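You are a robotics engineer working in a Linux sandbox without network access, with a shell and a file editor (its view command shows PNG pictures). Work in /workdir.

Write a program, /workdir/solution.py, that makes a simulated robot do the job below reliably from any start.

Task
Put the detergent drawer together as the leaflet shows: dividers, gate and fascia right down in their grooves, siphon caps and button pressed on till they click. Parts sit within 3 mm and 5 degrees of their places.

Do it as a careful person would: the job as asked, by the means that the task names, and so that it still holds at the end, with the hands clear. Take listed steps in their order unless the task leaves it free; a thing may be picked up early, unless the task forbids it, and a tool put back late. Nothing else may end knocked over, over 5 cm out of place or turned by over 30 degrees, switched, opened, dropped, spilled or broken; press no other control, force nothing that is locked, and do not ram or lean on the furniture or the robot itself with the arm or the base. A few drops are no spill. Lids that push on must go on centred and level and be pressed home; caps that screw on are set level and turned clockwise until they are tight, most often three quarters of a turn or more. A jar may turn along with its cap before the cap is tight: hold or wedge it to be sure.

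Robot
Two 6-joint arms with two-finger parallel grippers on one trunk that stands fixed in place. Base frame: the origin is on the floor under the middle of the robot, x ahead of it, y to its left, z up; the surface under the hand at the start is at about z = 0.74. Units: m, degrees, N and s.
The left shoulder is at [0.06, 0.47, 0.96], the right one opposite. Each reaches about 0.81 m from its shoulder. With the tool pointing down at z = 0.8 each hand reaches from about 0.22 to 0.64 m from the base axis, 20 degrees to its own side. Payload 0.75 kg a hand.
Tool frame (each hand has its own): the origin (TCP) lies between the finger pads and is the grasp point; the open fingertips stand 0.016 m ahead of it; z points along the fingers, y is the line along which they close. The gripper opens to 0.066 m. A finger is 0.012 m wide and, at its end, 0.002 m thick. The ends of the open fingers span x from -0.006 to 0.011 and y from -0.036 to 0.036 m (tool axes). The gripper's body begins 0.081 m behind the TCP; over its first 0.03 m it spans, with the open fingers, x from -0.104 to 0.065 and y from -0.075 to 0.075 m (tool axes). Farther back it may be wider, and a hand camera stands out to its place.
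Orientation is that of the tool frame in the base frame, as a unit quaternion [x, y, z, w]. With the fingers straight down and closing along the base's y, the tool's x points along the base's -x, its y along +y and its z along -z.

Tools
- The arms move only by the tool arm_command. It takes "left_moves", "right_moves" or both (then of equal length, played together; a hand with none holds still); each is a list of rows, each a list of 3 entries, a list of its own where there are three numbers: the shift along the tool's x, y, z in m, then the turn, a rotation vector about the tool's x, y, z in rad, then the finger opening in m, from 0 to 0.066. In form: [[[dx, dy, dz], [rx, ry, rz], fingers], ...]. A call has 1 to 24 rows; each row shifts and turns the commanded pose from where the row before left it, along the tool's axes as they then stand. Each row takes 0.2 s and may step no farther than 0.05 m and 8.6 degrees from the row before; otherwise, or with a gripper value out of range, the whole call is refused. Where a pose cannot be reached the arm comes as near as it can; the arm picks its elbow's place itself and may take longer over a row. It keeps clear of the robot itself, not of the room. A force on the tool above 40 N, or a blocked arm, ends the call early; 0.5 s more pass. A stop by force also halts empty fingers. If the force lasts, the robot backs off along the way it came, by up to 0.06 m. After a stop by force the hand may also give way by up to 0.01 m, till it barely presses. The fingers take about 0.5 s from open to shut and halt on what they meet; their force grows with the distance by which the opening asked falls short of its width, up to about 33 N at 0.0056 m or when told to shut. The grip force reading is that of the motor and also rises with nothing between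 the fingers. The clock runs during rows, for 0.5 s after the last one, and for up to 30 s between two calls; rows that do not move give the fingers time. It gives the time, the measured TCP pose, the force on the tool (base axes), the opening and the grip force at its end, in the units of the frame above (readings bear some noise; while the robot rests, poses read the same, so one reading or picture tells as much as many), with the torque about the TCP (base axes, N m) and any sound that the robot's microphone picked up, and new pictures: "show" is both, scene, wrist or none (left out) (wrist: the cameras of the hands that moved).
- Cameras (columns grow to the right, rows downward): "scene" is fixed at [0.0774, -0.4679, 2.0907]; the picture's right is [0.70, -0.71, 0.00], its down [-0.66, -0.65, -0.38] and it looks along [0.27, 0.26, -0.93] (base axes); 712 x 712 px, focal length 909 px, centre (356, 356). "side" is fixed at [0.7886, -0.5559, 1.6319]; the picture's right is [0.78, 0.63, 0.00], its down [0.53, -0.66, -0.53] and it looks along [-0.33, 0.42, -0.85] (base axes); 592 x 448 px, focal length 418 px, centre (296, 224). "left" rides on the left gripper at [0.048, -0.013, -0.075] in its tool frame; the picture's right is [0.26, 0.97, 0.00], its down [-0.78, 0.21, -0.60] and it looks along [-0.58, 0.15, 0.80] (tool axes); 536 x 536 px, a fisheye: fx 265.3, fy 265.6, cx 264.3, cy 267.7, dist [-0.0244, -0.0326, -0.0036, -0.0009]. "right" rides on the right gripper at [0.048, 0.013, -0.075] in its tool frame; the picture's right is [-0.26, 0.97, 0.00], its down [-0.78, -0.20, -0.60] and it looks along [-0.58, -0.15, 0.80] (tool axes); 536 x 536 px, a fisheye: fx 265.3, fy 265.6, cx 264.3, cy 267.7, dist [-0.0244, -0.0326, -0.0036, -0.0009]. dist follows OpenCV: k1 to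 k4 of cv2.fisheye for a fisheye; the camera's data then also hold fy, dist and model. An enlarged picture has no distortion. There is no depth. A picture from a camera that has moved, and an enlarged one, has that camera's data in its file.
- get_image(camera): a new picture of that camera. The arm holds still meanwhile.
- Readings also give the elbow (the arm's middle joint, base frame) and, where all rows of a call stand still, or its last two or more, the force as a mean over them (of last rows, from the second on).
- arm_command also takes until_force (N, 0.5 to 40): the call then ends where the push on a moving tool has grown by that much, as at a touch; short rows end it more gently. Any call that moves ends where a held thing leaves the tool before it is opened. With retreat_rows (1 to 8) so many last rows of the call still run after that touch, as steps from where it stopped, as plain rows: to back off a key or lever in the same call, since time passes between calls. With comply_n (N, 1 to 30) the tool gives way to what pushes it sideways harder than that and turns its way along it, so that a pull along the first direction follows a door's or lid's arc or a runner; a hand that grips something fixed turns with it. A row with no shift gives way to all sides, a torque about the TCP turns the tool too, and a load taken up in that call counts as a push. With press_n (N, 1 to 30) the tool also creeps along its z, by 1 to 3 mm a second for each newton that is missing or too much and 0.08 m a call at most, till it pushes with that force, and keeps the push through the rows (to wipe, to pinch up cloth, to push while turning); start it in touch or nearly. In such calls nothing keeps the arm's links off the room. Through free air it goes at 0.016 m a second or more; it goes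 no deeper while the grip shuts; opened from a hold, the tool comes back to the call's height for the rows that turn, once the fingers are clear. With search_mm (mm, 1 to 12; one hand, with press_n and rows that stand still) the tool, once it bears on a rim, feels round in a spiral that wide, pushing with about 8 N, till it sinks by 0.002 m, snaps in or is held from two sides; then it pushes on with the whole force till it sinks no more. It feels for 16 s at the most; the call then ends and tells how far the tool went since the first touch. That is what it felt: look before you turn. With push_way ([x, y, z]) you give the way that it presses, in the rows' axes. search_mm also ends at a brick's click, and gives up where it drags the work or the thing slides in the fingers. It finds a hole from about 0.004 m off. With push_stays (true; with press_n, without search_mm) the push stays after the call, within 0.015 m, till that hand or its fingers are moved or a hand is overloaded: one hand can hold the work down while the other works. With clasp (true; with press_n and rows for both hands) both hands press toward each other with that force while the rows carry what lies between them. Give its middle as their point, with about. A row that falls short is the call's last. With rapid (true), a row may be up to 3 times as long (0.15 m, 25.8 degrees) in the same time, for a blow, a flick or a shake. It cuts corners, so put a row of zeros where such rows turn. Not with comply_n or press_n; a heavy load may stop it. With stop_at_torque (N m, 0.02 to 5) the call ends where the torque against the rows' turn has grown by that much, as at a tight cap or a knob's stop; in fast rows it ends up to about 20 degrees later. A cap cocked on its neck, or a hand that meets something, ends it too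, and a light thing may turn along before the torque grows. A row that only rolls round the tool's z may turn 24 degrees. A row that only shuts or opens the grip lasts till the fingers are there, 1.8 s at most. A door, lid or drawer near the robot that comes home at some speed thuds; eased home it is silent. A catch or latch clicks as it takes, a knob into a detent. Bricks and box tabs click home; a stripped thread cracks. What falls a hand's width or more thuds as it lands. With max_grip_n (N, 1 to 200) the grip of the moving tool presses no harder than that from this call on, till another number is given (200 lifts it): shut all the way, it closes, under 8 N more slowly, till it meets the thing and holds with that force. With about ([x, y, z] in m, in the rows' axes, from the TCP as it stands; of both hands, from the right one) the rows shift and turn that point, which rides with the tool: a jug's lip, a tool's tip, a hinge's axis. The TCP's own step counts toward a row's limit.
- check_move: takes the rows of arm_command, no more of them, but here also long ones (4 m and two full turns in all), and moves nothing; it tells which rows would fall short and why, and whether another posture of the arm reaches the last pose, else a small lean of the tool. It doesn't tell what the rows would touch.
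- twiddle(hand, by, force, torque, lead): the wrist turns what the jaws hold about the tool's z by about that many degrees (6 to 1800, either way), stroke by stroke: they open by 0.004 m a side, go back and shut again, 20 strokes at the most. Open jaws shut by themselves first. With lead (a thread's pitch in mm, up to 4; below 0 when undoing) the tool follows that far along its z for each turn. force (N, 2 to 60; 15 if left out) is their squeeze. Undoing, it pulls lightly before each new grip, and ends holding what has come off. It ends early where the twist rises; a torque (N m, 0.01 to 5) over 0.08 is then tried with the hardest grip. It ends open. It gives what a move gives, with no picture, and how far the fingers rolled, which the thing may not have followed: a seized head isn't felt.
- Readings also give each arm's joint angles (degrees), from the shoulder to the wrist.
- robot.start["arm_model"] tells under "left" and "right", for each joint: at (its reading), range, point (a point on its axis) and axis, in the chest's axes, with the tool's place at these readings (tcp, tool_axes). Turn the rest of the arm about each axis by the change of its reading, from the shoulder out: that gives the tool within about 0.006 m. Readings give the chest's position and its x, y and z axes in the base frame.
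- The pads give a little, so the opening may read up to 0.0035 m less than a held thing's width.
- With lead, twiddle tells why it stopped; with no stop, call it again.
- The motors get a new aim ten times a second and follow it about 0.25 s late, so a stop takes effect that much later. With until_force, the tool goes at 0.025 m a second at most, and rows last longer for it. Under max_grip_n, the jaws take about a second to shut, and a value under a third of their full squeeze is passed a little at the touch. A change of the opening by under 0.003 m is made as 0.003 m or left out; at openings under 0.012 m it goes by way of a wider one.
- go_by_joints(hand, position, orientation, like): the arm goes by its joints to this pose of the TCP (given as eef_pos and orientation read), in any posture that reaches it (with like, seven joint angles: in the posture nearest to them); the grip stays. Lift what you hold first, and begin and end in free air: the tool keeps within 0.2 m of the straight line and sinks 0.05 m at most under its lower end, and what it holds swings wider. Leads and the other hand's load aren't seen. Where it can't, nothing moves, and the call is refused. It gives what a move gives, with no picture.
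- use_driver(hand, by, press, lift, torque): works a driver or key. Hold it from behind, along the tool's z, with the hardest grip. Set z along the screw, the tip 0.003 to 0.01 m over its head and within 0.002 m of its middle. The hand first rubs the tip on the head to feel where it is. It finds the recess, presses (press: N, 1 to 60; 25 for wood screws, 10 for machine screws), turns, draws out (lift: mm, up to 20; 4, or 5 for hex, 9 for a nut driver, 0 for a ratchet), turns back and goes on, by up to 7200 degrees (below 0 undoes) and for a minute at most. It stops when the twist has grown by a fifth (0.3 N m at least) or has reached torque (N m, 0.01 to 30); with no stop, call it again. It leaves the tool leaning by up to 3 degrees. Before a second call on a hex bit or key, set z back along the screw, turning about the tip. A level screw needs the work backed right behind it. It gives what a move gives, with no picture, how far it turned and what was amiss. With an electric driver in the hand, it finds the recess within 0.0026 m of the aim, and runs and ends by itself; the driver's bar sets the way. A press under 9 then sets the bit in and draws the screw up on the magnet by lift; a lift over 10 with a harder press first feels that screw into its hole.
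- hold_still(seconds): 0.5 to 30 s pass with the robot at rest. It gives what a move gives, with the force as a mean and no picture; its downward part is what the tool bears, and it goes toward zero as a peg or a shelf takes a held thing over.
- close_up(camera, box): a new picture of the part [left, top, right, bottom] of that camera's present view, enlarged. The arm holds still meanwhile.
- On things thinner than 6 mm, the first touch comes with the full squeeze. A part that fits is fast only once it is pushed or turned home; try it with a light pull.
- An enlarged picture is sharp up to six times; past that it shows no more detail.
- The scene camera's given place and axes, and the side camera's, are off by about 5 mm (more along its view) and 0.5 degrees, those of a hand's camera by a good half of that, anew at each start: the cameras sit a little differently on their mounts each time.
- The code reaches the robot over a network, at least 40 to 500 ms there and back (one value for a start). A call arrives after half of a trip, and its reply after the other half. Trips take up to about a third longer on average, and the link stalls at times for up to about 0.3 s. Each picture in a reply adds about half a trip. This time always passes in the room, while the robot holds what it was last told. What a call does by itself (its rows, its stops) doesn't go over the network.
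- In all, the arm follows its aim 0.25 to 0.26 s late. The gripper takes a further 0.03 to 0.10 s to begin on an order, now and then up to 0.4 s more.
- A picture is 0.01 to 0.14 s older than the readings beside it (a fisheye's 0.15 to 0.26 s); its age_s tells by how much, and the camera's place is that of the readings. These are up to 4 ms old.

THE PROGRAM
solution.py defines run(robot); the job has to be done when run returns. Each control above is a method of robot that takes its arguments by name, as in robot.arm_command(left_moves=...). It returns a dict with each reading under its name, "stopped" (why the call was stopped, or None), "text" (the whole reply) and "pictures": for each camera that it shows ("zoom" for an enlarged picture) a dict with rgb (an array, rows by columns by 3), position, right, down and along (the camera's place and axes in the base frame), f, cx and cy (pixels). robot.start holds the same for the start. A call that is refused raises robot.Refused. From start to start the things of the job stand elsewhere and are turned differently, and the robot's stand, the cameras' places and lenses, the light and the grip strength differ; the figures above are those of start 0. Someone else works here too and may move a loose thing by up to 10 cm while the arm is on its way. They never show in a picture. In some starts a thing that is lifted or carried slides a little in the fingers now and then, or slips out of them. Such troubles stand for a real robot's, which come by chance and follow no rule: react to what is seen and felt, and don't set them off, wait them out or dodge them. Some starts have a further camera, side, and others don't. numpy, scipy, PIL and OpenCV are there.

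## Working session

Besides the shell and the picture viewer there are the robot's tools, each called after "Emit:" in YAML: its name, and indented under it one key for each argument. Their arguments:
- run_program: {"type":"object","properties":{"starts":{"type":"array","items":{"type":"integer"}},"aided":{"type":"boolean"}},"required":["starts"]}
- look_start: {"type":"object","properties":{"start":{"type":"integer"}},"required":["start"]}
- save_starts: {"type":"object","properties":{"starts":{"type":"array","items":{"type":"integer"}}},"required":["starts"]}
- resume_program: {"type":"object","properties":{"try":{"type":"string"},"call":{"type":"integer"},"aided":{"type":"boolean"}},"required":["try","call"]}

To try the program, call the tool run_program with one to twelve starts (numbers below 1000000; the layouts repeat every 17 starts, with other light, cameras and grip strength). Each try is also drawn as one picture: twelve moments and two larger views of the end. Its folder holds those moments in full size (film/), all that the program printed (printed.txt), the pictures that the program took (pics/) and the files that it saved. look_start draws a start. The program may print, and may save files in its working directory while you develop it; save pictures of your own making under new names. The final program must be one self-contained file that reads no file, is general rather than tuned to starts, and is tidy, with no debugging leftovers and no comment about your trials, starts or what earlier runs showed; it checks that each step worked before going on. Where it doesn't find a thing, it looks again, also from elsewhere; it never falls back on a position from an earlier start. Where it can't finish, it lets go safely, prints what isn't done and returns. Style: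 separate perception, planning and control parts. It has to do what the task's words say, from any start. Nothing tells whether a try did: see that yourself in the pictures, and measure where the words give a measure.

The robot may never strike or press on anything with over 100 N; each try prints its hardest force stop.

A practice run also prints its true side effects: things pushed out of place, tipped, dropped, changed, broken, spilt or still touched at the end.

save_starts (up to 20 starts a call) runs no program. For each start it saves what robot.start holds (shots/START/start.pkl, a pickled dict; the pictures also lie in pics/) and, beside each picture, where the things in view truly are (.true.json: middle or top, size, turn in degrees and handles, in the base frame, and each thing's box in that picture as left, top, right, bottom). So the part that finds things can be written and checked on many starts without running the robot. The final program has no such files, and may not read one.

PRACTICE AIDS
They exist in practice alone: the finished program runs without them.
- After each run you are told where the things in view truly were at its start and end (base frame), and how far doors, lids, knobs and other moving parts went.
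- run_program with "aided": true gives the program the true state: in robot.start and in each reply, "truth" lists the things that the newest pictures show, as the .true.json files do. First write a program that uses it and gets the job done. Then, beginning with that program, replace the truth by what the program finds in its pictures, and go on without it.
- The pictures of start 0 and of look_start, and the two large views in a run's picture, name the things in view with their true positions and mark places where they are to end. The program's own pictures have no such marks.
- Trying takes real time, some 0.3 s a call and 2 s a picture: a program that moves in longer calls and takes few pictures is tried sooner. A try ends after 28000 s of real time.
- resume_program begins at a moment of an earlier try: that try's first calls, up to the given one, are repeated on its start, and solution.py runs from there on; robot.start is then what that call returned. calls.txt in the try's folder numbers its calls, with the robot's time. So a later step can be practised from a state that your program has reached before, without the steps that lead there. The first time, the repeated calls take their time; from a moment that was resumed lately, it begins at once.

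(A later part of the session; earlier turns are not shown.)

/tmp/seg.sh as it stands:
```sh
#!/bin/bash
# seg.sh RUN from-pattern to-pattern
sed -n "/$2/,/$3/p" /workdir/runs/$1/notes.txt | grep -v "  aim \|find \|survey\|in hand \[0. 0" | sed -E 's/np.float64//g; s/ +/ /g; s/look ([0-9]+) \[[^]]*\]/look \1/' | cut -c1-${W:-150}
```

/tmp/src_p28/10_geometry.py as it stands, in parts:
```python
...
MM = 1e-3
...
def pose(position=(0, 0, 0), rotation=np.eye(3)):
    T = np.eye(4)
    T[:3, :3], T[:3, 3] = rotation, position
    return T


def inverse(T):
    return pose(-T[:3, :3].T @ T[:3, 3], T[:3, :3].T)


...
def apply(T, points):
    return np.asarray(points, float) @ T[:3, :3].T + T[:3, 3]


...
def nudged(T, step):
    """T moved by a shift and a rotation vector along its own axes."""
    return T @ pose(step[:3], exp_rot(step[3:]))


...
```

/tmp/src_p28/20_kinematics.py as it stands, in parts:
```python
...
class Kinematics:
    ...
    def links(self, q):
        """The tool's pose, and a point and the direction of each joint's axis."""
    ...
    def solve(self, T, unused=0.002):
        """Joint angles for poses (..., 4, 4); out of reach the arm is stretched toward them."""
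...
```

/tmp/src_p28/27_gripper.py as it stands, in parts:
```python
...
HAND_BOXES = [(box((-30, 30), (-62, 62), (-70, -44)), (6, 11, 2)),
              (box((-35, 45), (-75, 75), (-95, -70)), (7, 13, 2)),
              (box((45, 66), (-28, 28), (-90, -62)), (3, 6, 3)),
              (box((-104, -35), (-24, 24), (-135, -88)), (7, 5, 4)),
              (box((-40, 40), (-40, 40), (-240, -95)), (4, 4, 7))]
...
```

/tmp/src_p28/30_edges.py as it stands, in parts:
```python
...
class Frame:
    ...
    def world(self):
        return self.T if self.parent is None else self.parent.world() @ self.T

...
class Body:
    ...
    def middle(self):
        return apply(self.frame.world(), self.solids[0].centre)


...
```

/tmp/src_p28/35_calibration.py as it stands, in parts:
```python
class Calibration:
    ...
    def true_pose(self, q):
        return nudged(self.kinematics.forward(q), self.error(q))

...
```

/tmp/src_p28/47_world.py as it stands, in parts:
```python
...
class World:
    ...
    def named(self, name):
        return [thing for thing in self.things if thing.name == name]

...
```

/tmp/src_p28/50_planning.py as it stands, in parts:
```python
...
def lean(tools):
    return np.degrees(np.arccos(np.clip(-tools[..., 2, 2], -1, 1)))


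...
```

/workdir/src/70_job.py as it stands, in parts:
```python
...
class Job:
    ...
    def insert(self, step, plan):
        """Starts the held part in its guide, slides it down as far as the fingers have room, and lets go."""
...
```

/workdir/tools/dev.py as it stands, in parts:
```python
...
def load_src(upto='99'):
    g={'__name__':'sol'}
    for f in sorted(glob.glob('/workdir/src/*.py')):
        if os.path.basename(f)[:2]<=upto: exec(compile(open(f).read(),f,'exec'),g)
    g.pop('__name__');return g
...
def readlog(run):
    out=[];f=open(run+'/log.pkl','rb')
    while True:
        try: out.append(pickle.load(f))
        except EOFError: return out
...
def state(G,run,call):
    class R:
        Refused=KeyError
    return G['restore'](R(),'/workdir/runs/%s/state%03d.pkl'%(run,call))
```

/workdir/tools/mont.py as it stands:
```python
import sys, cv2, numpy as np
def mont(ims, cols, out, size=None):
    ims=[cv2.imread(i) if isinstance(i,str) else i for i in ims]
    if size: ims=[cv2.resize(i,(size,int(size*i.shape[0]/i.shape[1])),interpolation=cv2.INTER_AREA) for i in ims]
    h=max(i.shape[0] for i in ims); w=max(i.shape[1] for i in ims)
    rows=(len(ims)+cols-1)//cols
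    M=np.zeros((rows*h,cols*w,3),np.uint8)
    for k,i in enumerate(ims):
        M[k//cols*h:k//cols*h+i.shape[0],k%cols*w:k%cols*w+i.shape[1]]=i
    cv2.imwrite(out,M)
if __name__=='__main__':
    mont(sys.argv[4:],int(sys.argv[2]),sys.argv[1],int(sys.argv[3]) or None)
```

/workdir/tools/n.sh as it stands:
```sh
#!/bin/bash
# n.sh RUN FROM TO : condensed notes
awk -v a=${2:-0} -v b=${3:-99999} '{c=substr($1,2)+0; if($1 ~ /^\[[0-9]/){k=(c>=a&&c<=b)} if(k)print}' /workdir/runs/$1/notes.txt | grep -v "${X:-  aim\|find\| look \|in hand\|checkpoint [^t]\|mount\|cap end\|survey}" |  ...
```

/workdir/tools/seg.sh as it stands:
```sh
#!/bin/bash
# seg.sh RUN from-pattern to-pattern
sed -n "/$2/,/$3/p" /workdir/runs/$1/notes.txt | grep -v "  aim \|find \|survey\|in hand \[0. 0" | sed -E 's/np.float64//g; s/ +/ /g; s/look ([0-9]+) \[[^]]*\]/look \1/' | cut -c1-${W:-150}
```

View /workdir/view/a.png

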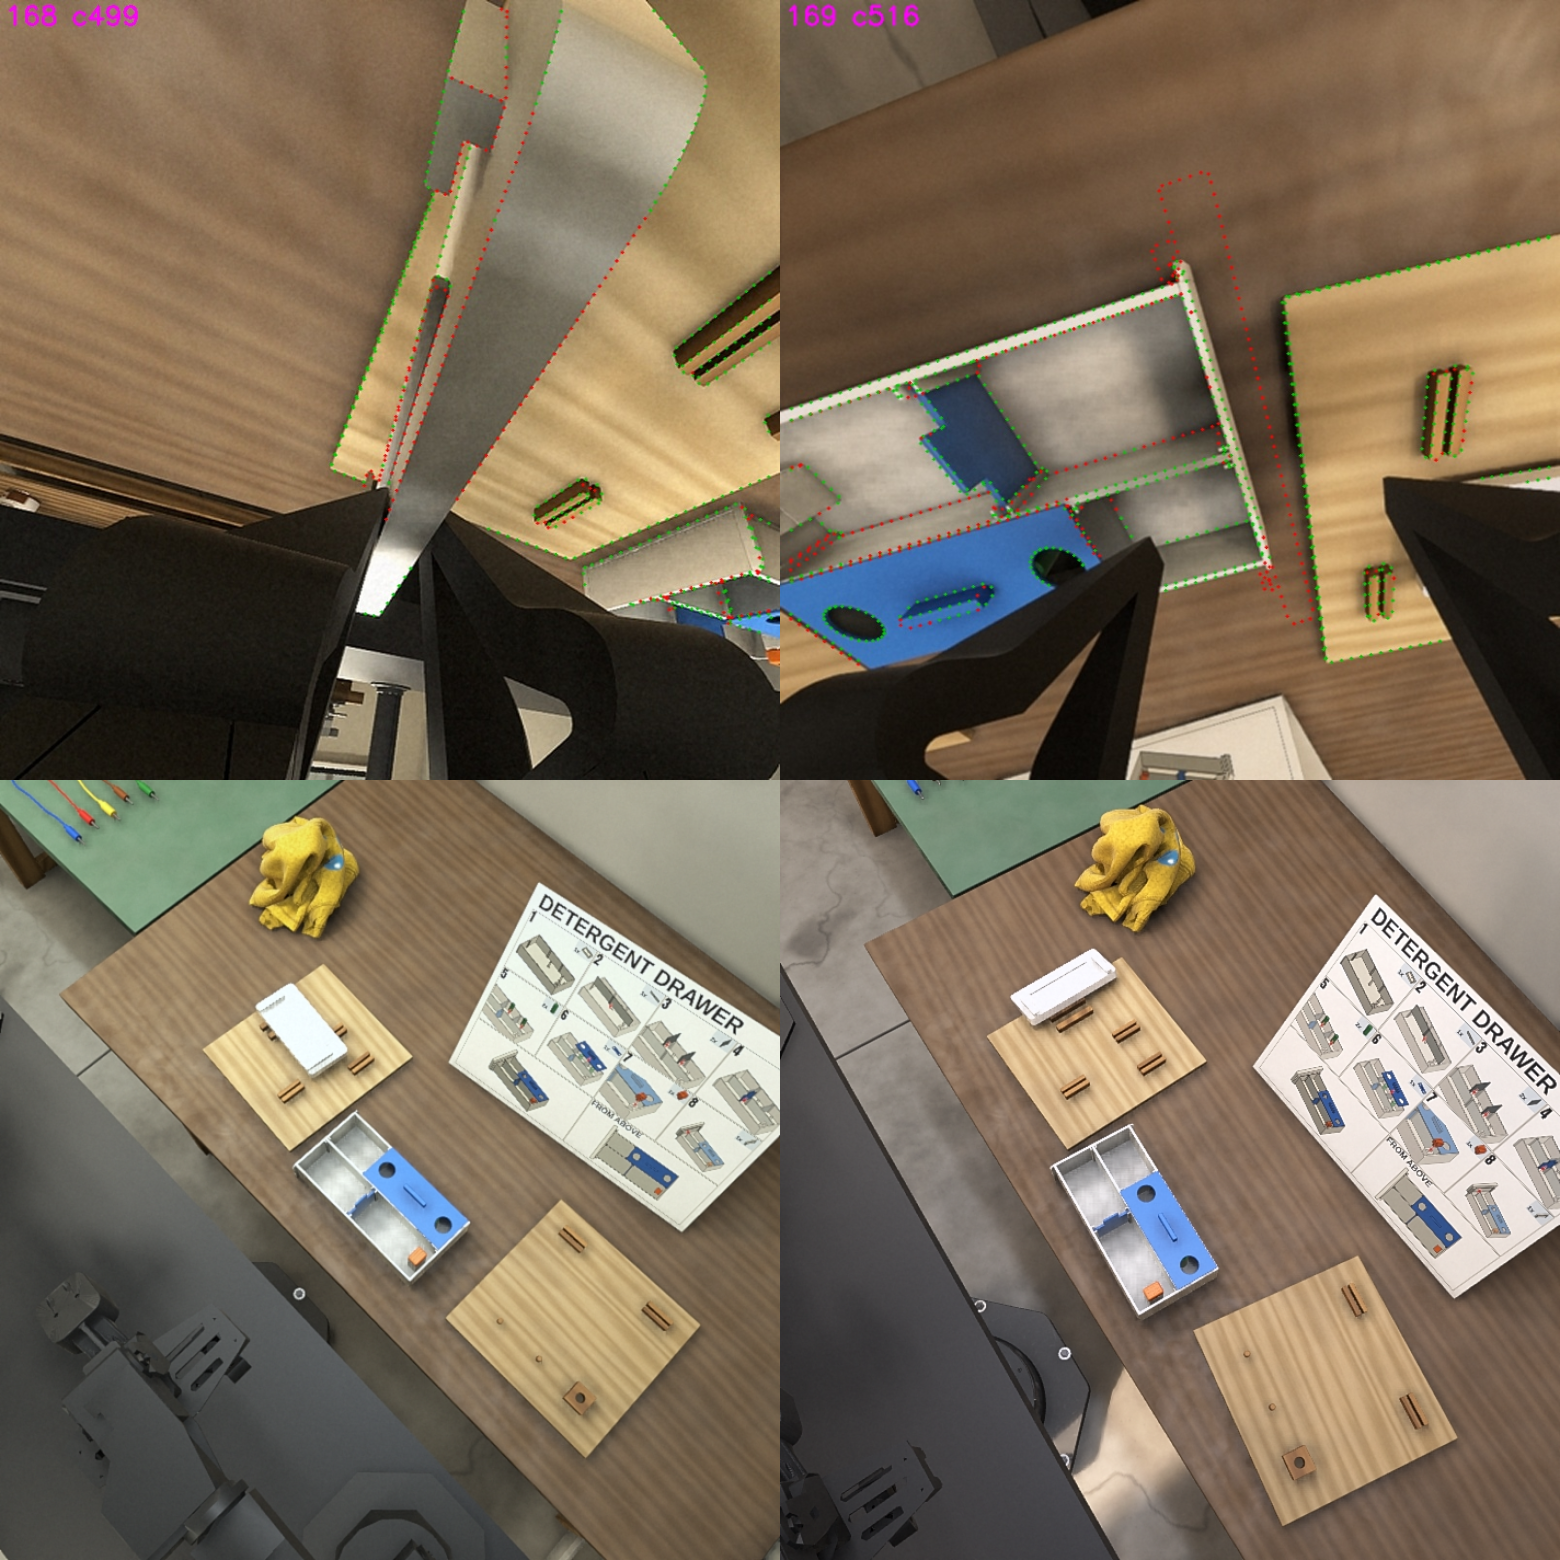

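```bash
cd /workdir && grep -n "ground(\|come_to_rest(\|rivals(\|\.boards\|\.skin" src/*.py | cut -c1-170; tools/seg.sh 045_start117 "done button" "done fascia" | cut -c1-170 | head -40; tools/seg.sh 045_start114 "done long" "done gate" | grep -v "rel \|watched\|look" | cut -c1-170 | head -50
```

```text
src/25_shapes.py:102:        self.skin = np.vstack([self.corners, mixtures @ self.corners])
src/45_survey.py:55:def ground(boards, points):
src/45_survey.py:64:def come_to_rest(kind, T, boards, bias=0.0):
src/45_survey.py:66:    points, middle = apply(T, kind.skin), apply(T, kind.centre) + bias
src/45_survey.py:67:    floor = ground(boards, points)
src/45_survey.py:75:            points = apply(T, kind.skin)
src/45_survey.py:76:    return shifted(T, Z * (ground(boards, points) - points[:, 2]).max())
src/45_survey.py:210:            floor = ground(boards, spot[None])[0]
src/45_survey.py:310:def rivals(thing, boards):
src/45_survey.py:319:        P = come_to_rest(thing.kind, turned(P, level(P), middle), boards, bias)
src/45_survey.py:367:        guesses = [come_to_rest(kind, T, boards) for T in chart.guesses(kind, boards, 4)]
src/45_survey.py:381:        twins = [T] + rivals(thing, boards)
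src/47_world.py:51:        found += [board for board in self.boards if board.name not in [thing.name for thing in found]]
src/47_world.py:145:                best_fit(view, sought, [sought.pose()] + rivals(sought, self.boards), seen, 0.003)
src/47_world.py:170:                and view.contains(view.project(apply(thing.pose(), thing.kind.skin)), -20).sum() > 4]
src/50_planning.py:242:            rise = np.maximum(rise, relief.overlap(tools @ arm.holds.frame.T, arm.holds.kind.skin, 14))
src/55_stations.py:81:                local = placed(np.linalg.inv(self.poses[chosen]), part.kind.skin[::8] @ part.pose()[:3, :3].T + part.pose()[:3, 3])
src/55_stations.py:140:    floor = ground(world.boards, spots[:, :3, 3])
src/55_stations.py:352:    camera, points = watcher.camera.nominal, apply(thing.pose(), thing.kind.skin[:40])
src/55_stations.py:375:    spots = [board.middle() for board in world.boards]
src/70_job.py:189:        thing.frame.T = come_to_rest(thing.kind, turned(thing.pose(), level(thing.pose()), thing.middle()), world.boards)
[471 1083s] checkpoint done button
[471 1083s] next fascia -9.6 -9.4 best -7.6
[475 1105s] look 156 divid:0.72 fasci:0.11
[475 1105s] TROUBLE the fascia is not where it was
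[475 1105s] checkpoint trouble
[484 1111s] next fascia None -inf best -inf
[487 1137s] look 157 drawe:0.56 divid:0.84 sipho:0.62 fasci:0.73
[487 1137s] take fascia left -6.1 lean 56.0 [-21.83 58.5 27.8 ] 0.033 0.013000000000000001
[490 1144s] look 158 divid:0.79 sipho:0.55 fasci:0.68
[492 1147s] look 159 divid:0.49 sipho:0.40 fasci:0.74
[494 1151s] gripped [-0.13 -0.91 -0.71] 0.0324
[497 1154s] look 160 divid:0.79 fasci:0.60
[497 1154s] set down at [0.47 0.32 0.74] [0. 0. 1.]
[501 1168s] look 161 divid:0.76 fasci:0.71
[507 1178s] look 162 divid:0.56 fasci:0.80
[507 1178s] next fascia -9.2 -9.2 best -1.4
[507 1178s] station [ 0.48 -0.11] -11 -2.1 -2.1
[513 1204s] look 163 drawe:0.61 cover:0.72 gate:0.24 butto:0.72 long :0.26 short:0.08 sipho:0.83
[513 1204s] slide to [ 0.48 -0.11] -11.48415588608637 9
[513 1204s] take drawer right -1.74 lean 0.0 [ 16.8 -56.5 46. ] 0.003 0.013000000000000001
[516 1210s] look 164 drawe:0.64 cover:0.81 gate:0.26 long :0.61 sipho:0.71
[518 1214s] look 165 drawe:0.63 cover:0.81 gate:0.28 long :0.62 sipho:0.75
[520 1218s] gripped [0.09 0.25 0.37] 0.0026
[526 1229s] look 166 drawe:0.57 cover:0.67 gate:0.33 butto:0.63 long :0.29 short:0.40 sipho:0.77
[526 1229s] slid to [ 0.48 -0.11] -12.264744751207257
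[526 1229s] next fascia -2.1 -2.1 best -1.4
[530 1246s] look 167 divid:0.71 fasci:0.75
[530 1246s] take fascia left -2.31 lean 31.0 [-6. 6.92 68.39] 0.012 0.013000000000000001
[533 1251s] look 168 divid:0.51 fasci:0.70
[535 1254s] look 169 divid:0.54 fasci:0.65
[537 1257s] gripped [-0.12 0.85 -0.02] 0.0113
[540 1260s] slid in hand [-0.93 -0.05 3.38]
[540 1260s] look 170 divid:0.65 fasci:0.54
[542 1269s] checkpoint hover
[544 1274s] look 171 drawe:0.70 cover:0.67 butto:0.51 divid:0.58 sipho:0.70 fasci:0.47
[546 1274s] look 172 drawe:0.65 cover:0.63 gate:0.64 long :0.22 divid:0.58 sipho:0.76 fasci:0.64
[547 1274s] look 173 drawe:0.65 cover:0.63 butto:0.10 fasci:0.64
[547 1274s] watched [-0.22 0.03 0.07 -0.05 0.03 -0.02] [81. 77. 75. 64. 60. 53. 45. 43. 39. 36. 33. 25.]
[547 1274s] rel [-5.62 6.01 31.83 -4.8 6.13 37.22] 24.4
[547 1274s] try 1 [ 0. 63. 0.] True
[61 143s] checkpoint done long divider
[61 143s] next short divider -2.1 -2.0 best -1.1
[66 166s] take short divider right -2.24 lean 15.0 [-4.52 0. 41.04] 0.003 0.013000000000000001
[69 171s] TROUBLE the short divider is not where it was
[69 171s] checkpoint trouble
[81 183s] cap end 40 0.43 0.44 0.51 0.12 -0.12
[81 183s] next short divider -1.8 -1.8 best -1.1
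[85 214s] take short divider right -1.95 lean 5.0 [-4.52 0. 41.04] 0.003 0.013000000000000001
[88 219s] TROUBLE the short divider is not where it was
[88 219s] checkpoint trouble
[106 231s] cap end 40 0.33 0.63 0.56 0.68 -0.68
[106 231s] next short divider -5.9 -5.9 best -1.1
[106 231s] station [0.38 0. ] -160 -1.8 -1.8
[110 271s] cap end 0 0.32 0.52 0.43 0.07 0.07
[110 271s] slide to [0.38 0. ] -160.31347163741464 4
[110 271s] take drawer right -6.88 lean 0.0 [77.8 56.5 46. ] 0.003 0.013000000000000001
[117 283s] gripped [ 0.97 0.66 -1.2 ] 0.0026
[122 291s] slid to [0.38 0. ] -161.11569631365504
[122 291s] next short divider -1.8 -1.8 best -1.1
[126 308s] take short divider left -2.52 lean 22.0 [-0.09 0. 42.54] 0.003 0.013000000000000001
[136 328s] gripped [-1.29 0.73 -1.23] 0.0019
[139 330s] slid in hand [ 2.52 0.09 -2.3 ]
[141 339s] checkpoint hover
[146 348s] try 1 [ 0. -26.5 0. ] True
[169 381s] try 2 [ 0. 26.5 0. ] True
[180 398s] down 0.0005
[186 418s] checkpoint released
[187 418s] off seat short divider 0.51 [-0.26 -0.06 0.22] 0.39143044475146904
[187 418s] checkpoint done short divider
[187 418s] next short divider -2.0 -2.0 best -1.1
[190 427s] lengthwise drawer [12.42 -0.01] [-14. -14. -14. -15. -14. -11. -12. -11. -5. -5. -10.]
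[190 427s] take short divider left -1.84 lean 14.0 [ 0.89 0. 42.49] 0.003 0.013000000000000001
[199 446s] gripped [-0.87 0.16 -1.14] 0.0019
[202 449s] lengthwise drawer [-1.17 -0.01] [-17. -13. -12. -11. -7. -9. -19. -23. -23. -23. -23.]
[204 458s] checkpoint hover
[208 463s] try 1 [ 0. -26.5 0. ] True
[231 496s] try 2 [ 0. 26.5 0. ] True
[241 513s] down 0.0005
[246 529s] checkpoint released
[247 529s] off seat short divider 0.36 [ 0.04 -0.03 -0.15] -0.043948215993060494
[247 529s] checkpoint done short divider
[247 529s] next gate -1.1 -1.1 best -1.1
[250 541s] take gate left -1.13 lean 7.0 [-1.86 0. 49.31] 0.003 0.013000000000000001
[259 560s] gripped [ 0.23 -0.5 -0.62] 0.0022
[263 568s] checkpoint hover
[268 578s] try 1 [ 0. -26.5 0. ] True
[283 601s] down 0.0005
[289 621s] checkpoint released
[290 621s] off seat gate 0.46 [0.23 0.08 0.81] 0.9185025019554943
[290 621s] checkpoint done gate
```

```bash
cd /workdir && for r in runs/045*; do echo -n "$(basename $r): "; grep " try \|checkpoint done" $r/notes.txt | sed -E 's/.*try ([0-9]+) \[ *([^ ]+) +([^ ]+) .*\] (T|F).*/\3\4/; s/.*done (...).*/\1|/' | tr '\n' ' '; echo; done; W=200 tools/seg.sh 045_start114 "done long" "TROUBLE" | tail -5; grep -n "survey" runs/045_start117/notes.txt | head -2 | sed 's/np.float64//g' | cut -c1-420; rm -f view/a.png; n=$(grep -B1 "TROUBLE the short" runs/045_start114/notes.txt | grep look | head -1 | awk '{print $4}'); python3 tools/mont.py view/a.png 3 520 $(printf "runs/045_start114/look%03d.jpg " $((n-2)) $((n-1)) $n) runs/045_start117/film/00* runs/045_start117/film/05* runs/045_start117/film/08*
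```

```text
045_start103: 0.T lon| 26.5T sho| 26.5T sho| 26.5T gat| 0.T 0.T cap| 0.T cap| 0.T cov| 0.T but| 
045_start106: 0.T lon| -26.5T sho| 26.5T sho| -26.5T gat| 0.T cap| 0.T cap| 0.T cov| 0.T but| -63.T fas| 
045_start108: 0.T lon| -26.5T sho| 26.5T sho| -26.5T 26.5T gat| 0.T cap| 0.T cap| 0.T cov| 0.T but| -63.T fas| 
045_start109: 0.T lon| -26.5T sho| 26.5T sho| -26.5T gat| 0.T cap| 0.T cap| 0.T cov| 0.T but| -63.T fas| 
045_start113: 0.T 0.T lon| 26.5T sho| -26.5T sho| -26.5T gat| 0.T cap| 0.T cap| 0.T cov| 0.T but| -63.T fas| 
045_start114: 0.T lon| -26.5T 26.5T sho| -26.5T 26.5T sho| -26.5T gat| 0.T cap| 0.T cap| 0.T cov| 0.T but| -63.T fas| 
045_start117: 0.T lon| -26.5T sho| 26.5T sho| 26.5T gat| 0.T cap| 0.T cap| 0.T cov| 0.T but| 63.T fas| 
045_start118: 0.T lon| -26.5T sho| 26.5T sho| 26.5T gat| 0.T cap| 0.T cap| 0.T cov| 0.T but| 
[61 143s] next short divider -2.1 -2.0 best -1.1
[66 166s] look 16 sipho:0.76 cover:0.68 cap:0.66 cap:0.18 short:0.61
[66 166s] take short divider right -2.24 lean 15.0 [-4.52 0. 41.04] 0.003 0.013000000000000001
[69 171s] look 17 sipho:0.58 cover:0.67 short:0.20
[69 171s] TROUBLE the short divider is not where it was
20:[20 17s] survey [('drawer', (0.75)), ('siphon board', (0.7)), ('divider board', (0.66)), ('leaflet', (0.71)), ('cover', (0.81)), ('gate', (0.7)), ('cap', (0.78)), ('cap', (0.69)), ('button', (0.65)), ('long divider', (0.74)), ('fascia', (0.73)), ('short divider', (0.67)), ('short divider', (0.63))]
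21:[20 17s] checkpoint surveyed
```

View /workdir/view/a.png

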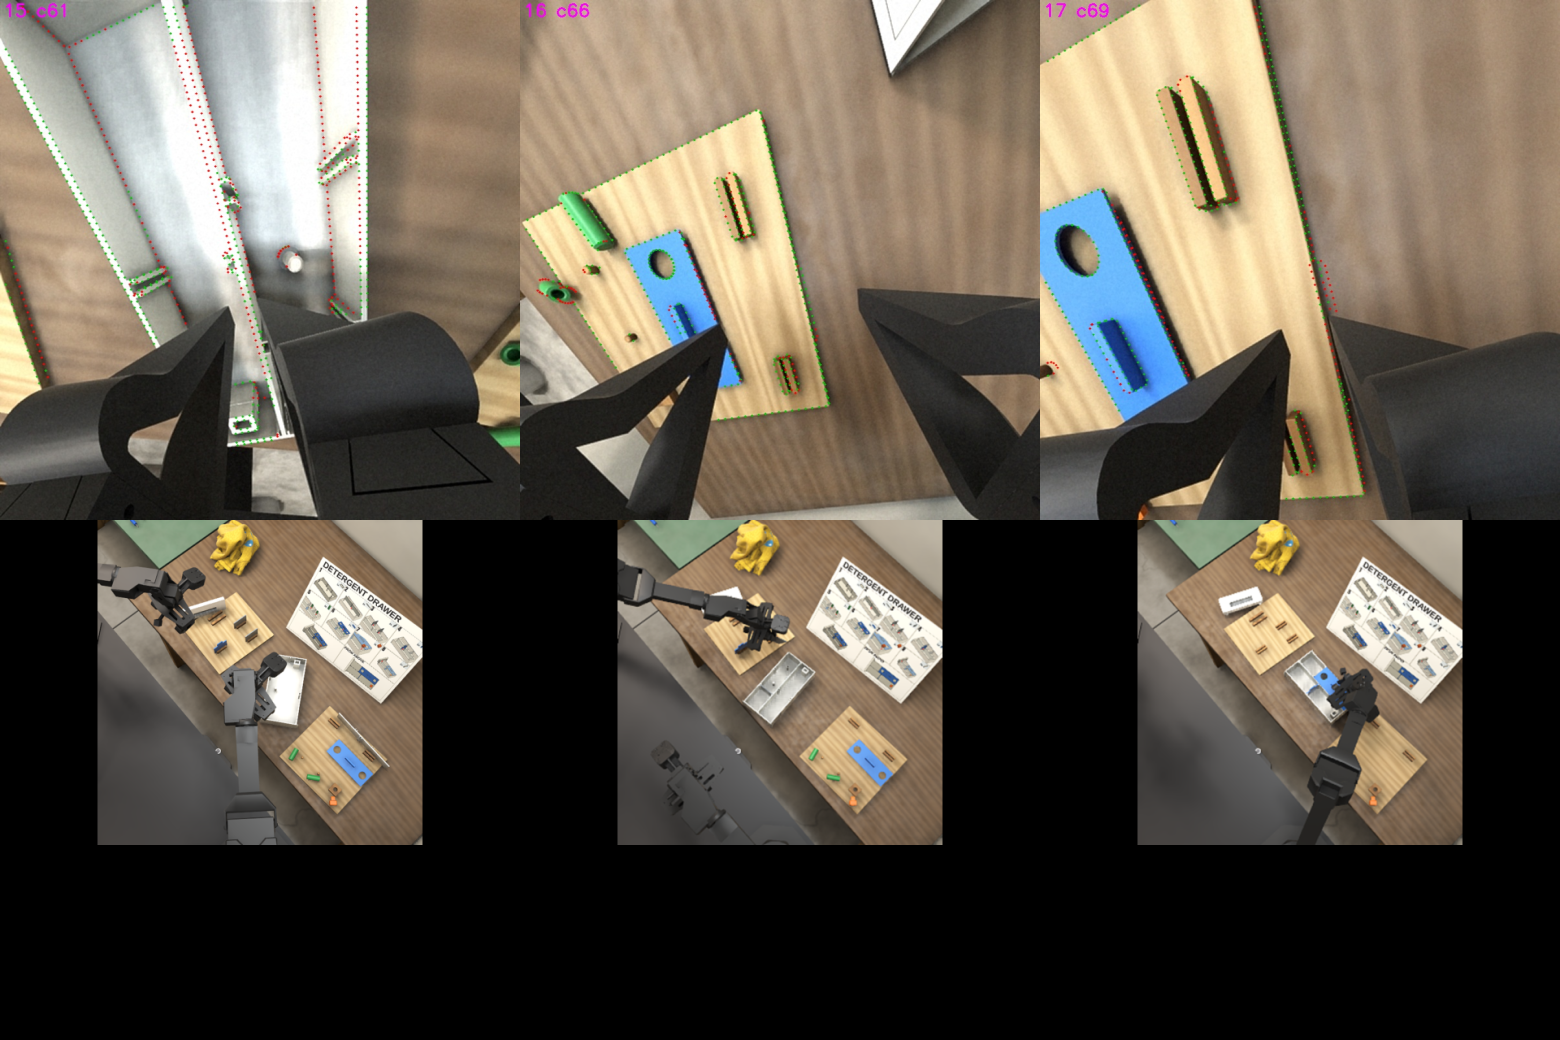

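```bash
cd /workdir && grep -n "fasci" runs/045_start117/notes.txt | grep look | sed -E 's/look ([0-9]+) \[[^]]*\]/look \1/' | cut -c1-140 | head -14; grep "take\|slide to" runs/045_start117/notes.txt | head -6 | cut -c1-120; rm -f view/a.png; python3 - <<'EOF'
import cv2,glob,numpy as np
fs=sorted(glob.glob('/workdir/runs/045_start117/film/*.png'))[:6]
ims=[]
for f in fs:
    im=cv2.imread(f);h,w=im.shape[:2];x0=(w-h)//2
    c=cv2.resize(im[:int(h*.7),x0:x0+int(h*.7)],(500,500));cv2.putText(c,f.split('/')[-1],(5,25),0,.8,(255,0,255),2);ims.append(c)
cv2.imwrite('/workdir/view/a.png',np.vstack([np.hstack(ims[:3]),np.hstack(ims[3:])]))
EOF
```

```text
82:[81 200s] look 21 drawe:0.58 divid:0.49 gate:0.37 fasci:0.36 short:0.60 short:0.48
84:[83 203s] look 22 drawe:0.56 divid:0.64 gate:0.38 fasci:0.33 short:0.54 short:0.53
91:[90 214s] look 23 drawe:0.69 divid:0.53 long :0.52 fasci:0.41 short:0.48 short:0.52
132:[129 311s] look 38 drawe:0.75 divid:0.54 gate:0.45 fasci:0.50 short:0.60
142:[145 350s] look 42 drawe:0.78 divid:0.74 gate:0.61 long :0.56 fasci:0.06 short:0.53 short:0.31
175:[170 413s] look 53 drawe:0.62 divid:0.62 gate:0.55 long :0.56 fasci:0.09 short:0.49
179:[176 423s] look 55 drawe:0.84 divid:0.52 gate:0.52 fasci:0.00
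183:[181 430s] look 56 drawe:0.71 divid:0.63 gate:0.41 long :0.57 fasci:0.03
185:[188 459s] look 57 drawe:0.58 divid:0.60 gate:0.36 long :0.64 fasci:0.05 short:0.63
239:[240 572s] look 76 drawe:0.63 divid:0.70 gate:0.49 cap:0.75 long :0.63 fasci:0.00 short:0.80 short:0.73
245:[244 580s] look 78 drawe:0.61 divid:0.69 gate:0.38 cap:0.82 long :0.69 fasci:0.04 short:0.84 short:0.81
250:[248 585s] look 80 drawe:0.58 divid:0.70 gate:0.31 cap:0.76 long :0.55 fasci:0.03 short:0.83 short:0.72
255:[252 590s] look 82 drawe:0.62 divid:0.21 gate:0.24 cap:0.66 long :0.61 fasci:0.05 short:0.49 short:0.76
260:[256 596s] look 84 drawe:0.53 divid:0.16 gate:0.31 cap:0.55 long :0.51 fasci:0.06 short:0.69 short:0.72
[24 59s] take long divider right -1.05 lean 7.0 [15.86  0.   42.31] 0.003 0.013000000000000001
[62 158s] slide to [ 0.43 -0.07] 8.408229037850745 5
[62 158s] take drawer right -12.28 lean 0.0 [-72.2 -56.5  46. ] 0.003 0.013000000000000001
[78 194s] take short divider left -1.81 lean 24.0 [-5.27  0.   40.4 ] 0.003 0.013000000000000001
[129 311s] take short divider left -3.21 lean 30.0 [ 5.92 -0.   39.66] 0.003 0.013000000000000001
[170 413s] take gate left -3.97 lean 37.0 [ 6.48 -0.   45.85] 0.003 0.013000000000000001
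```

View /workdir/view/a.png

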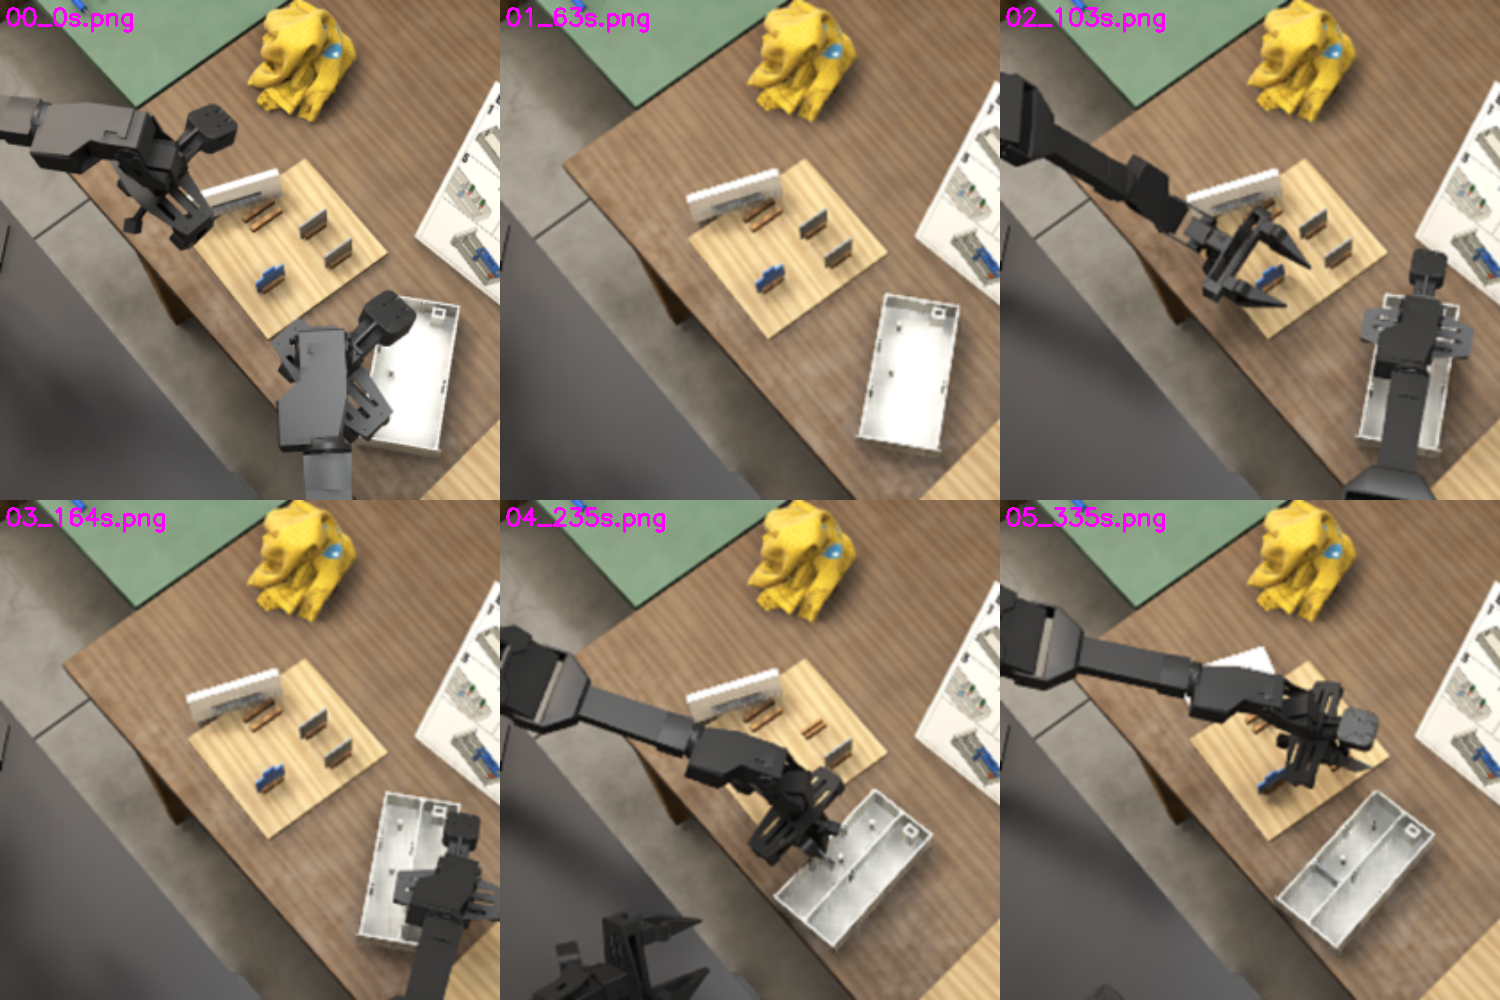

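```bash
cd /workdir && tools/n.sh 045_start117 125 146 | cut -c1-150; ls runs/045_start117/state1[0-4]*; cat > /tmp/c.py <<'EOF'
import sys; sys.path.insert(0,'/workdir/tools')
from dev import *
G=load_src(); globals().update(G)
J,_=state(G,'045_start117',int(sys.argv[1]))
L=readlog('/workdir/runs/045_start117')
f=J.world.named('fascia')[0]; arm=J.arms[0]
print(f.middle())
pts=apply(f.pose(),f.kind.skin)
for i in range(124,146):
    n,kw,r,_=L[i]
    if 'left_eef_pos' not in r: continue
    T=pose(r['left_eef_pos'],Rotation.from_quat(r['left_orientation']).as_matrix())
    q=arm.kinematics.solve(T);T=arm.calibration.true_pose(q)
    loc=apply(inverse(T),pts)/MM
    d=[]
    for c,_ in HAND_BOXES:
        c=np.array(c);dd=norm(np.maximum(np.maximum(c.min(0)-loc,loc-c.max(0)),0),axis=1);d.append(dd.min())
    print(i,n,round(r['time']),T[:3,3],round(float(lean(T))),np.round(d),loc[dd.argmin()].round(),r['left_wrist_force'],[l for l in r['text'].splitlines() if 'heard' in l])
EOF
python3 /tmp/c.py $(ls runs/045_start117/state1[0-2]* | tail -1 | grep -o "[0-9]*.pkl" | cut -d. -f1)
```

```text
[125 296s] off seat short divider 0.53 [-0.01 0.03 0.72] 0.764
[125 296s] next short divider -3.1 -3.0 best -1.9
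[129 311s] take short divider left -3.21 lean 30.0 [ 5.92 -0. 39.66] 0.003 0.013
[136 324s] gripped [-1.34 0.33 -0.7 ] 0.001
runs/045_start117/state111.pkl
runs/045_start117/state125.pkl
runs/045_start117/state142.pkl
[0.47 0.27 0.78]
124 arm_command 297 [0.05 0.22 1.07] 0 [415. 424. 449. 485. 467.] [ 82. 347. 254.] [0.7, 0.0, 1.1] []
126 arm_command 302 [0.05 0.22 1.07] 0 [416. 425. 449. 485. 467.] [ 82. 347. 254.] [1.1, 0.1, -1.0] []
127 arm_command 306 [0.05 0.22 1.07] 0 [416. 425. 450. 485. 467.] [ 82. 347. 254.] [0.2, -0.4, 0.2] []
128 arm_command 312 [0.53 0.09 0.86] 30 [115. 125. 166. 173. 166.] [ -64. -166.   11.] [-3.3, 4.4, -1.7] []
130 arm_command 315 [0.53 0.09 0.86] 30 [116. 126. 167. 174. 167.] [ -64. -167.   11.] [-1.0, 0.4, -0.2] []
131 arm_command 318 [0.53 0.09 0.82] 31 [ 94.  97. 139. 153. 140.] [   2. -149.   -8.] [-2.5, 1.1, -0.3] []
133 arm_command 320 [0.53 0.09 0.81] 31 [ 86.  84. 127. 145. 127.] [  13. -146.  -25.] [-1.2, 0.6, 1.7] []
135 arm_command 323 [0.53 0.09 0.79] 32 [ 79.  70. 115. 137. 112.] [  26. -142.  -50.] [-3.2, 3.3, 1.8] []
136 arm_command 324 [0.53 0.09 0.79] 32 [ 78.  69. 114. 136. 110.] [  24. -141.  -50.] [-2.3, 3.5, 2.7] []
137 arm_command 327 [0.53 0.09 0.83] 32 [ 90.  89. 133. 148. 132.] [   5. -148.  -19.] [5.6, -5.3, -1.0] []
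140 arm_command 335 [0.5  0.04 0.87] 28 [155. 146. 150. 240. 177.] [168. 123.  -5.] [-6.7, 6.4, -0.3] []
141 arm_command 340 [ 0.46 -0.04  0.86] 35 [218. 207. 296. 160. 210.] [-238. -112. -116.] [1.4, -0.7, 2.2] []
142 arm_command 341 [ 0.46 -0.04  0.86] 35 [216. 205. 294. 158. 208.] [-236. -112. -118.] [6.5, -7.2, -1.1] []
143 arm_command 348 [ 0.46 -0.04  0.86] 35 [216. 205. 294. 158. 208.] [-235. -112. -117.] [3.6, -4.0, -1.2] []
144 arm_command 351 [ 0.46 -0.04  0.86] 35 [216. 205. 294. 158. 208.] [-236. -112. -117.] [4.7, -4.1, -0.7] []
```

```bash
cd /workdir && cat >> /tmp/c.py <<'EOF'
for i in (126,127,128,140,141):
    n,kw,r,_=L[i]
    T=pose(r['left_eef_pos'],Rotation.from_quat(r['left_orientation']).as_matrix())
    Ts=[T]
    for row in kw['left_moves'][::-1]:
        D=nudged(np.eye(4),np.r_[row[0],row[1]]);Ts.append(Ts[-1]@inverse(D))
    out=[]
    for T in Ts[::-1]:
        q=arm.kinematics.solve(T);Tt=arm.calibration.true_pose(q)
        loc=apply(inverse(Tt),pts)/MM
        d=min(norm(np.maximum(np.maximum(np.array(c).min(0)-loc,loc-np.array(c).max(0)),0),axis=1).min() for c,_ in HAND_BOXES)
        e,w=arm.kinematics.links(q)[1][2:4]
        out.append((round(d),round(cKDTree(np.linspace(e,w,20)).query(pts)[0].min()/MM)))
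    print(i,out)
EOF
python3 /tmp/c.py 125 | tail -5; python3 - <<'EOF'
import sys; sys.path.insert(0,'/workdir/tools')
from dev import *
G=load_src(); globals().update(G)
for c in (125,475):
    J,_=state(G,'045_start117',c); f=J.world.named('fascia')[0];print(f.pose(),f.middle())
import glob
print(sorted(glob.glob('/workdir/runs/045_start117/state*'))[-5:])
d=pickle.load(open('/workdir/runs/045_start117/look158.pkl','rb'))
print([t for t in d['things'] if t[0]=='fascia'])
EOF
```

```text
141 arm_command 340 [ 0.46 -0.04  0.86] 35 [218. 207. 296. 160. 210.] [-238. -112. -116.] [1.4, -0.7, 2.2] []
142 arm_command 341 [ 0.46 -0.04  0.86] 35 [216. 205. 294. 158. 208.] [-236. -112. -118.] [6.5, -7.2, -1.1] []
143 arm_command 348 [ 0.46 -0.04  0.86] 35 [216. 205. 294. 158. 208.] [-235. -112. -117.] [3.6, -4.0, -1.2] []
144 arm_command 351 [ 0.46 -0.04  0.86] 35 [216. 205. 294. 158. 208.] [-236. -112. -117.] [4.7, -4.1, -0.7] []
126 [(416, 568), (416, 568), (416, 568)]
[[ 0.38 -0.92 -0.    0.47]
 [ 0.92  0.38  0.    0.27]
 [-0.   -0.    1.    0.75]
 [ 0.    0.    0.    1.  ]] [0.47 0.27 0.78]
[[-0.36  0.93  0.07  0.47]
 [-0.89 -0.36  0.27  0.26]
 [ 0.27  0.03  0.96  0.75]
 [ 0.    0.    0.    1.  ]] [0.47 0.27 0.78]
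['/workdir/runs/045_start117/state471.pkl', '/workdir/runs/045_start117/state475.pkl', '/workdir/runs/045_start117/state542.pkl', '/workdir/runs/045_start117/state584.pkl', '/workdir/runs/045_start117/state598.pkl']
[('fascia', array([[-0.07, -0.93,  0.35,  0.48],
       [-0.19,  0.36,  0.91,  0.28],
       [-0.98,  0.  , -0.2 ,  0.76],
       [ 0.  ,  0.  ,  0.  ,  1.  ]]), False, False)]Traceback (most recent call last):
  File "/tmp/c.py", line 23, in <module>
    for row in kw['left_moves'][::-1]:
               ~~^^^^^^^^^^^^^^
KeyError: 'left_moves'
```

```bash
cd /workdir && sed -i 's/for i in (126,127,128,140,141):/for i in (128,129,130,131,132,133,134,135,136,137,138,139,140,141):/; s/^    T=pose(r\[.left_eef_pos.\],Rotation.from_quat(r\[.left_orientation.\]).as_matrix())$/    if "left_moves" not in kw: continue\n&/' /tmp/c.py && python3 /tmp/c.py 125 | grep "\[(" | cut -c1-400
```

```text
128 [(415, 567), (415, 567), (404, 560), (394, 551), (385, 540), (377, 528), (368, 515), (355, 501), (340, 485), (320, 468), (301, 450), (277, 431), (255, 411), (236, 390), (215, 368), (194, 345), (168, 322), (141, 296), (111, 267), (111, 267), (111, 267), (115, 271)]
130 [(116, 272), (116, 272), (116, 272)]
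131 [(118, 274), (113, 270), (105, 258), (99, 248), (93, 239), (88, 229), (88, 229), (88, 229), (94, 237)]
133 [(97, 241), (101, 246), (97, 240), (95, 237), (89, 227), (87, 225), (86, 223), (84, 221)]
135 [(83, 219), (90, 228), (82, 216), (80, 213), (72, 204), (71, 202), (70, 200), (70, 199)]
136 [(69, 198), (69, 198), (69, 198)]
137 [(66, 192), (71, 200), (76, 207), (80, 213), (84, 218), (87, 223), (91, 228), (95, 233), (95, 233), (95, 233), (89, 226)]
140 [(90, 230), (93, 233), (101, 246), (110, 259), (119, 272), (129, 285), (124, 275), (124, 275), (123, 275), (122, 276), (121, 276), (121, 276), (122, 276), (123, 277), (125, 277), (130, 277), (135, 278), (135, 278), (137, 279), (142, 279), (145, 280), (144, 280), (144, 280), (146, 281), (146, 281)]
141 [(153, 286), (149, 287), (147, 287), (148, 288), (153, 288), (160, 288), (166, 289), (168, 289), (166, 289), (167, 290), (170, 290), (175, 291), (175, 291), (167, 291), (163, 292), (161, 292), (163, 293), (168, 293), (169, 294), (171, 294), (176, 294), (166, 280), (160, 270), (160, 270), (160, 270)]
```

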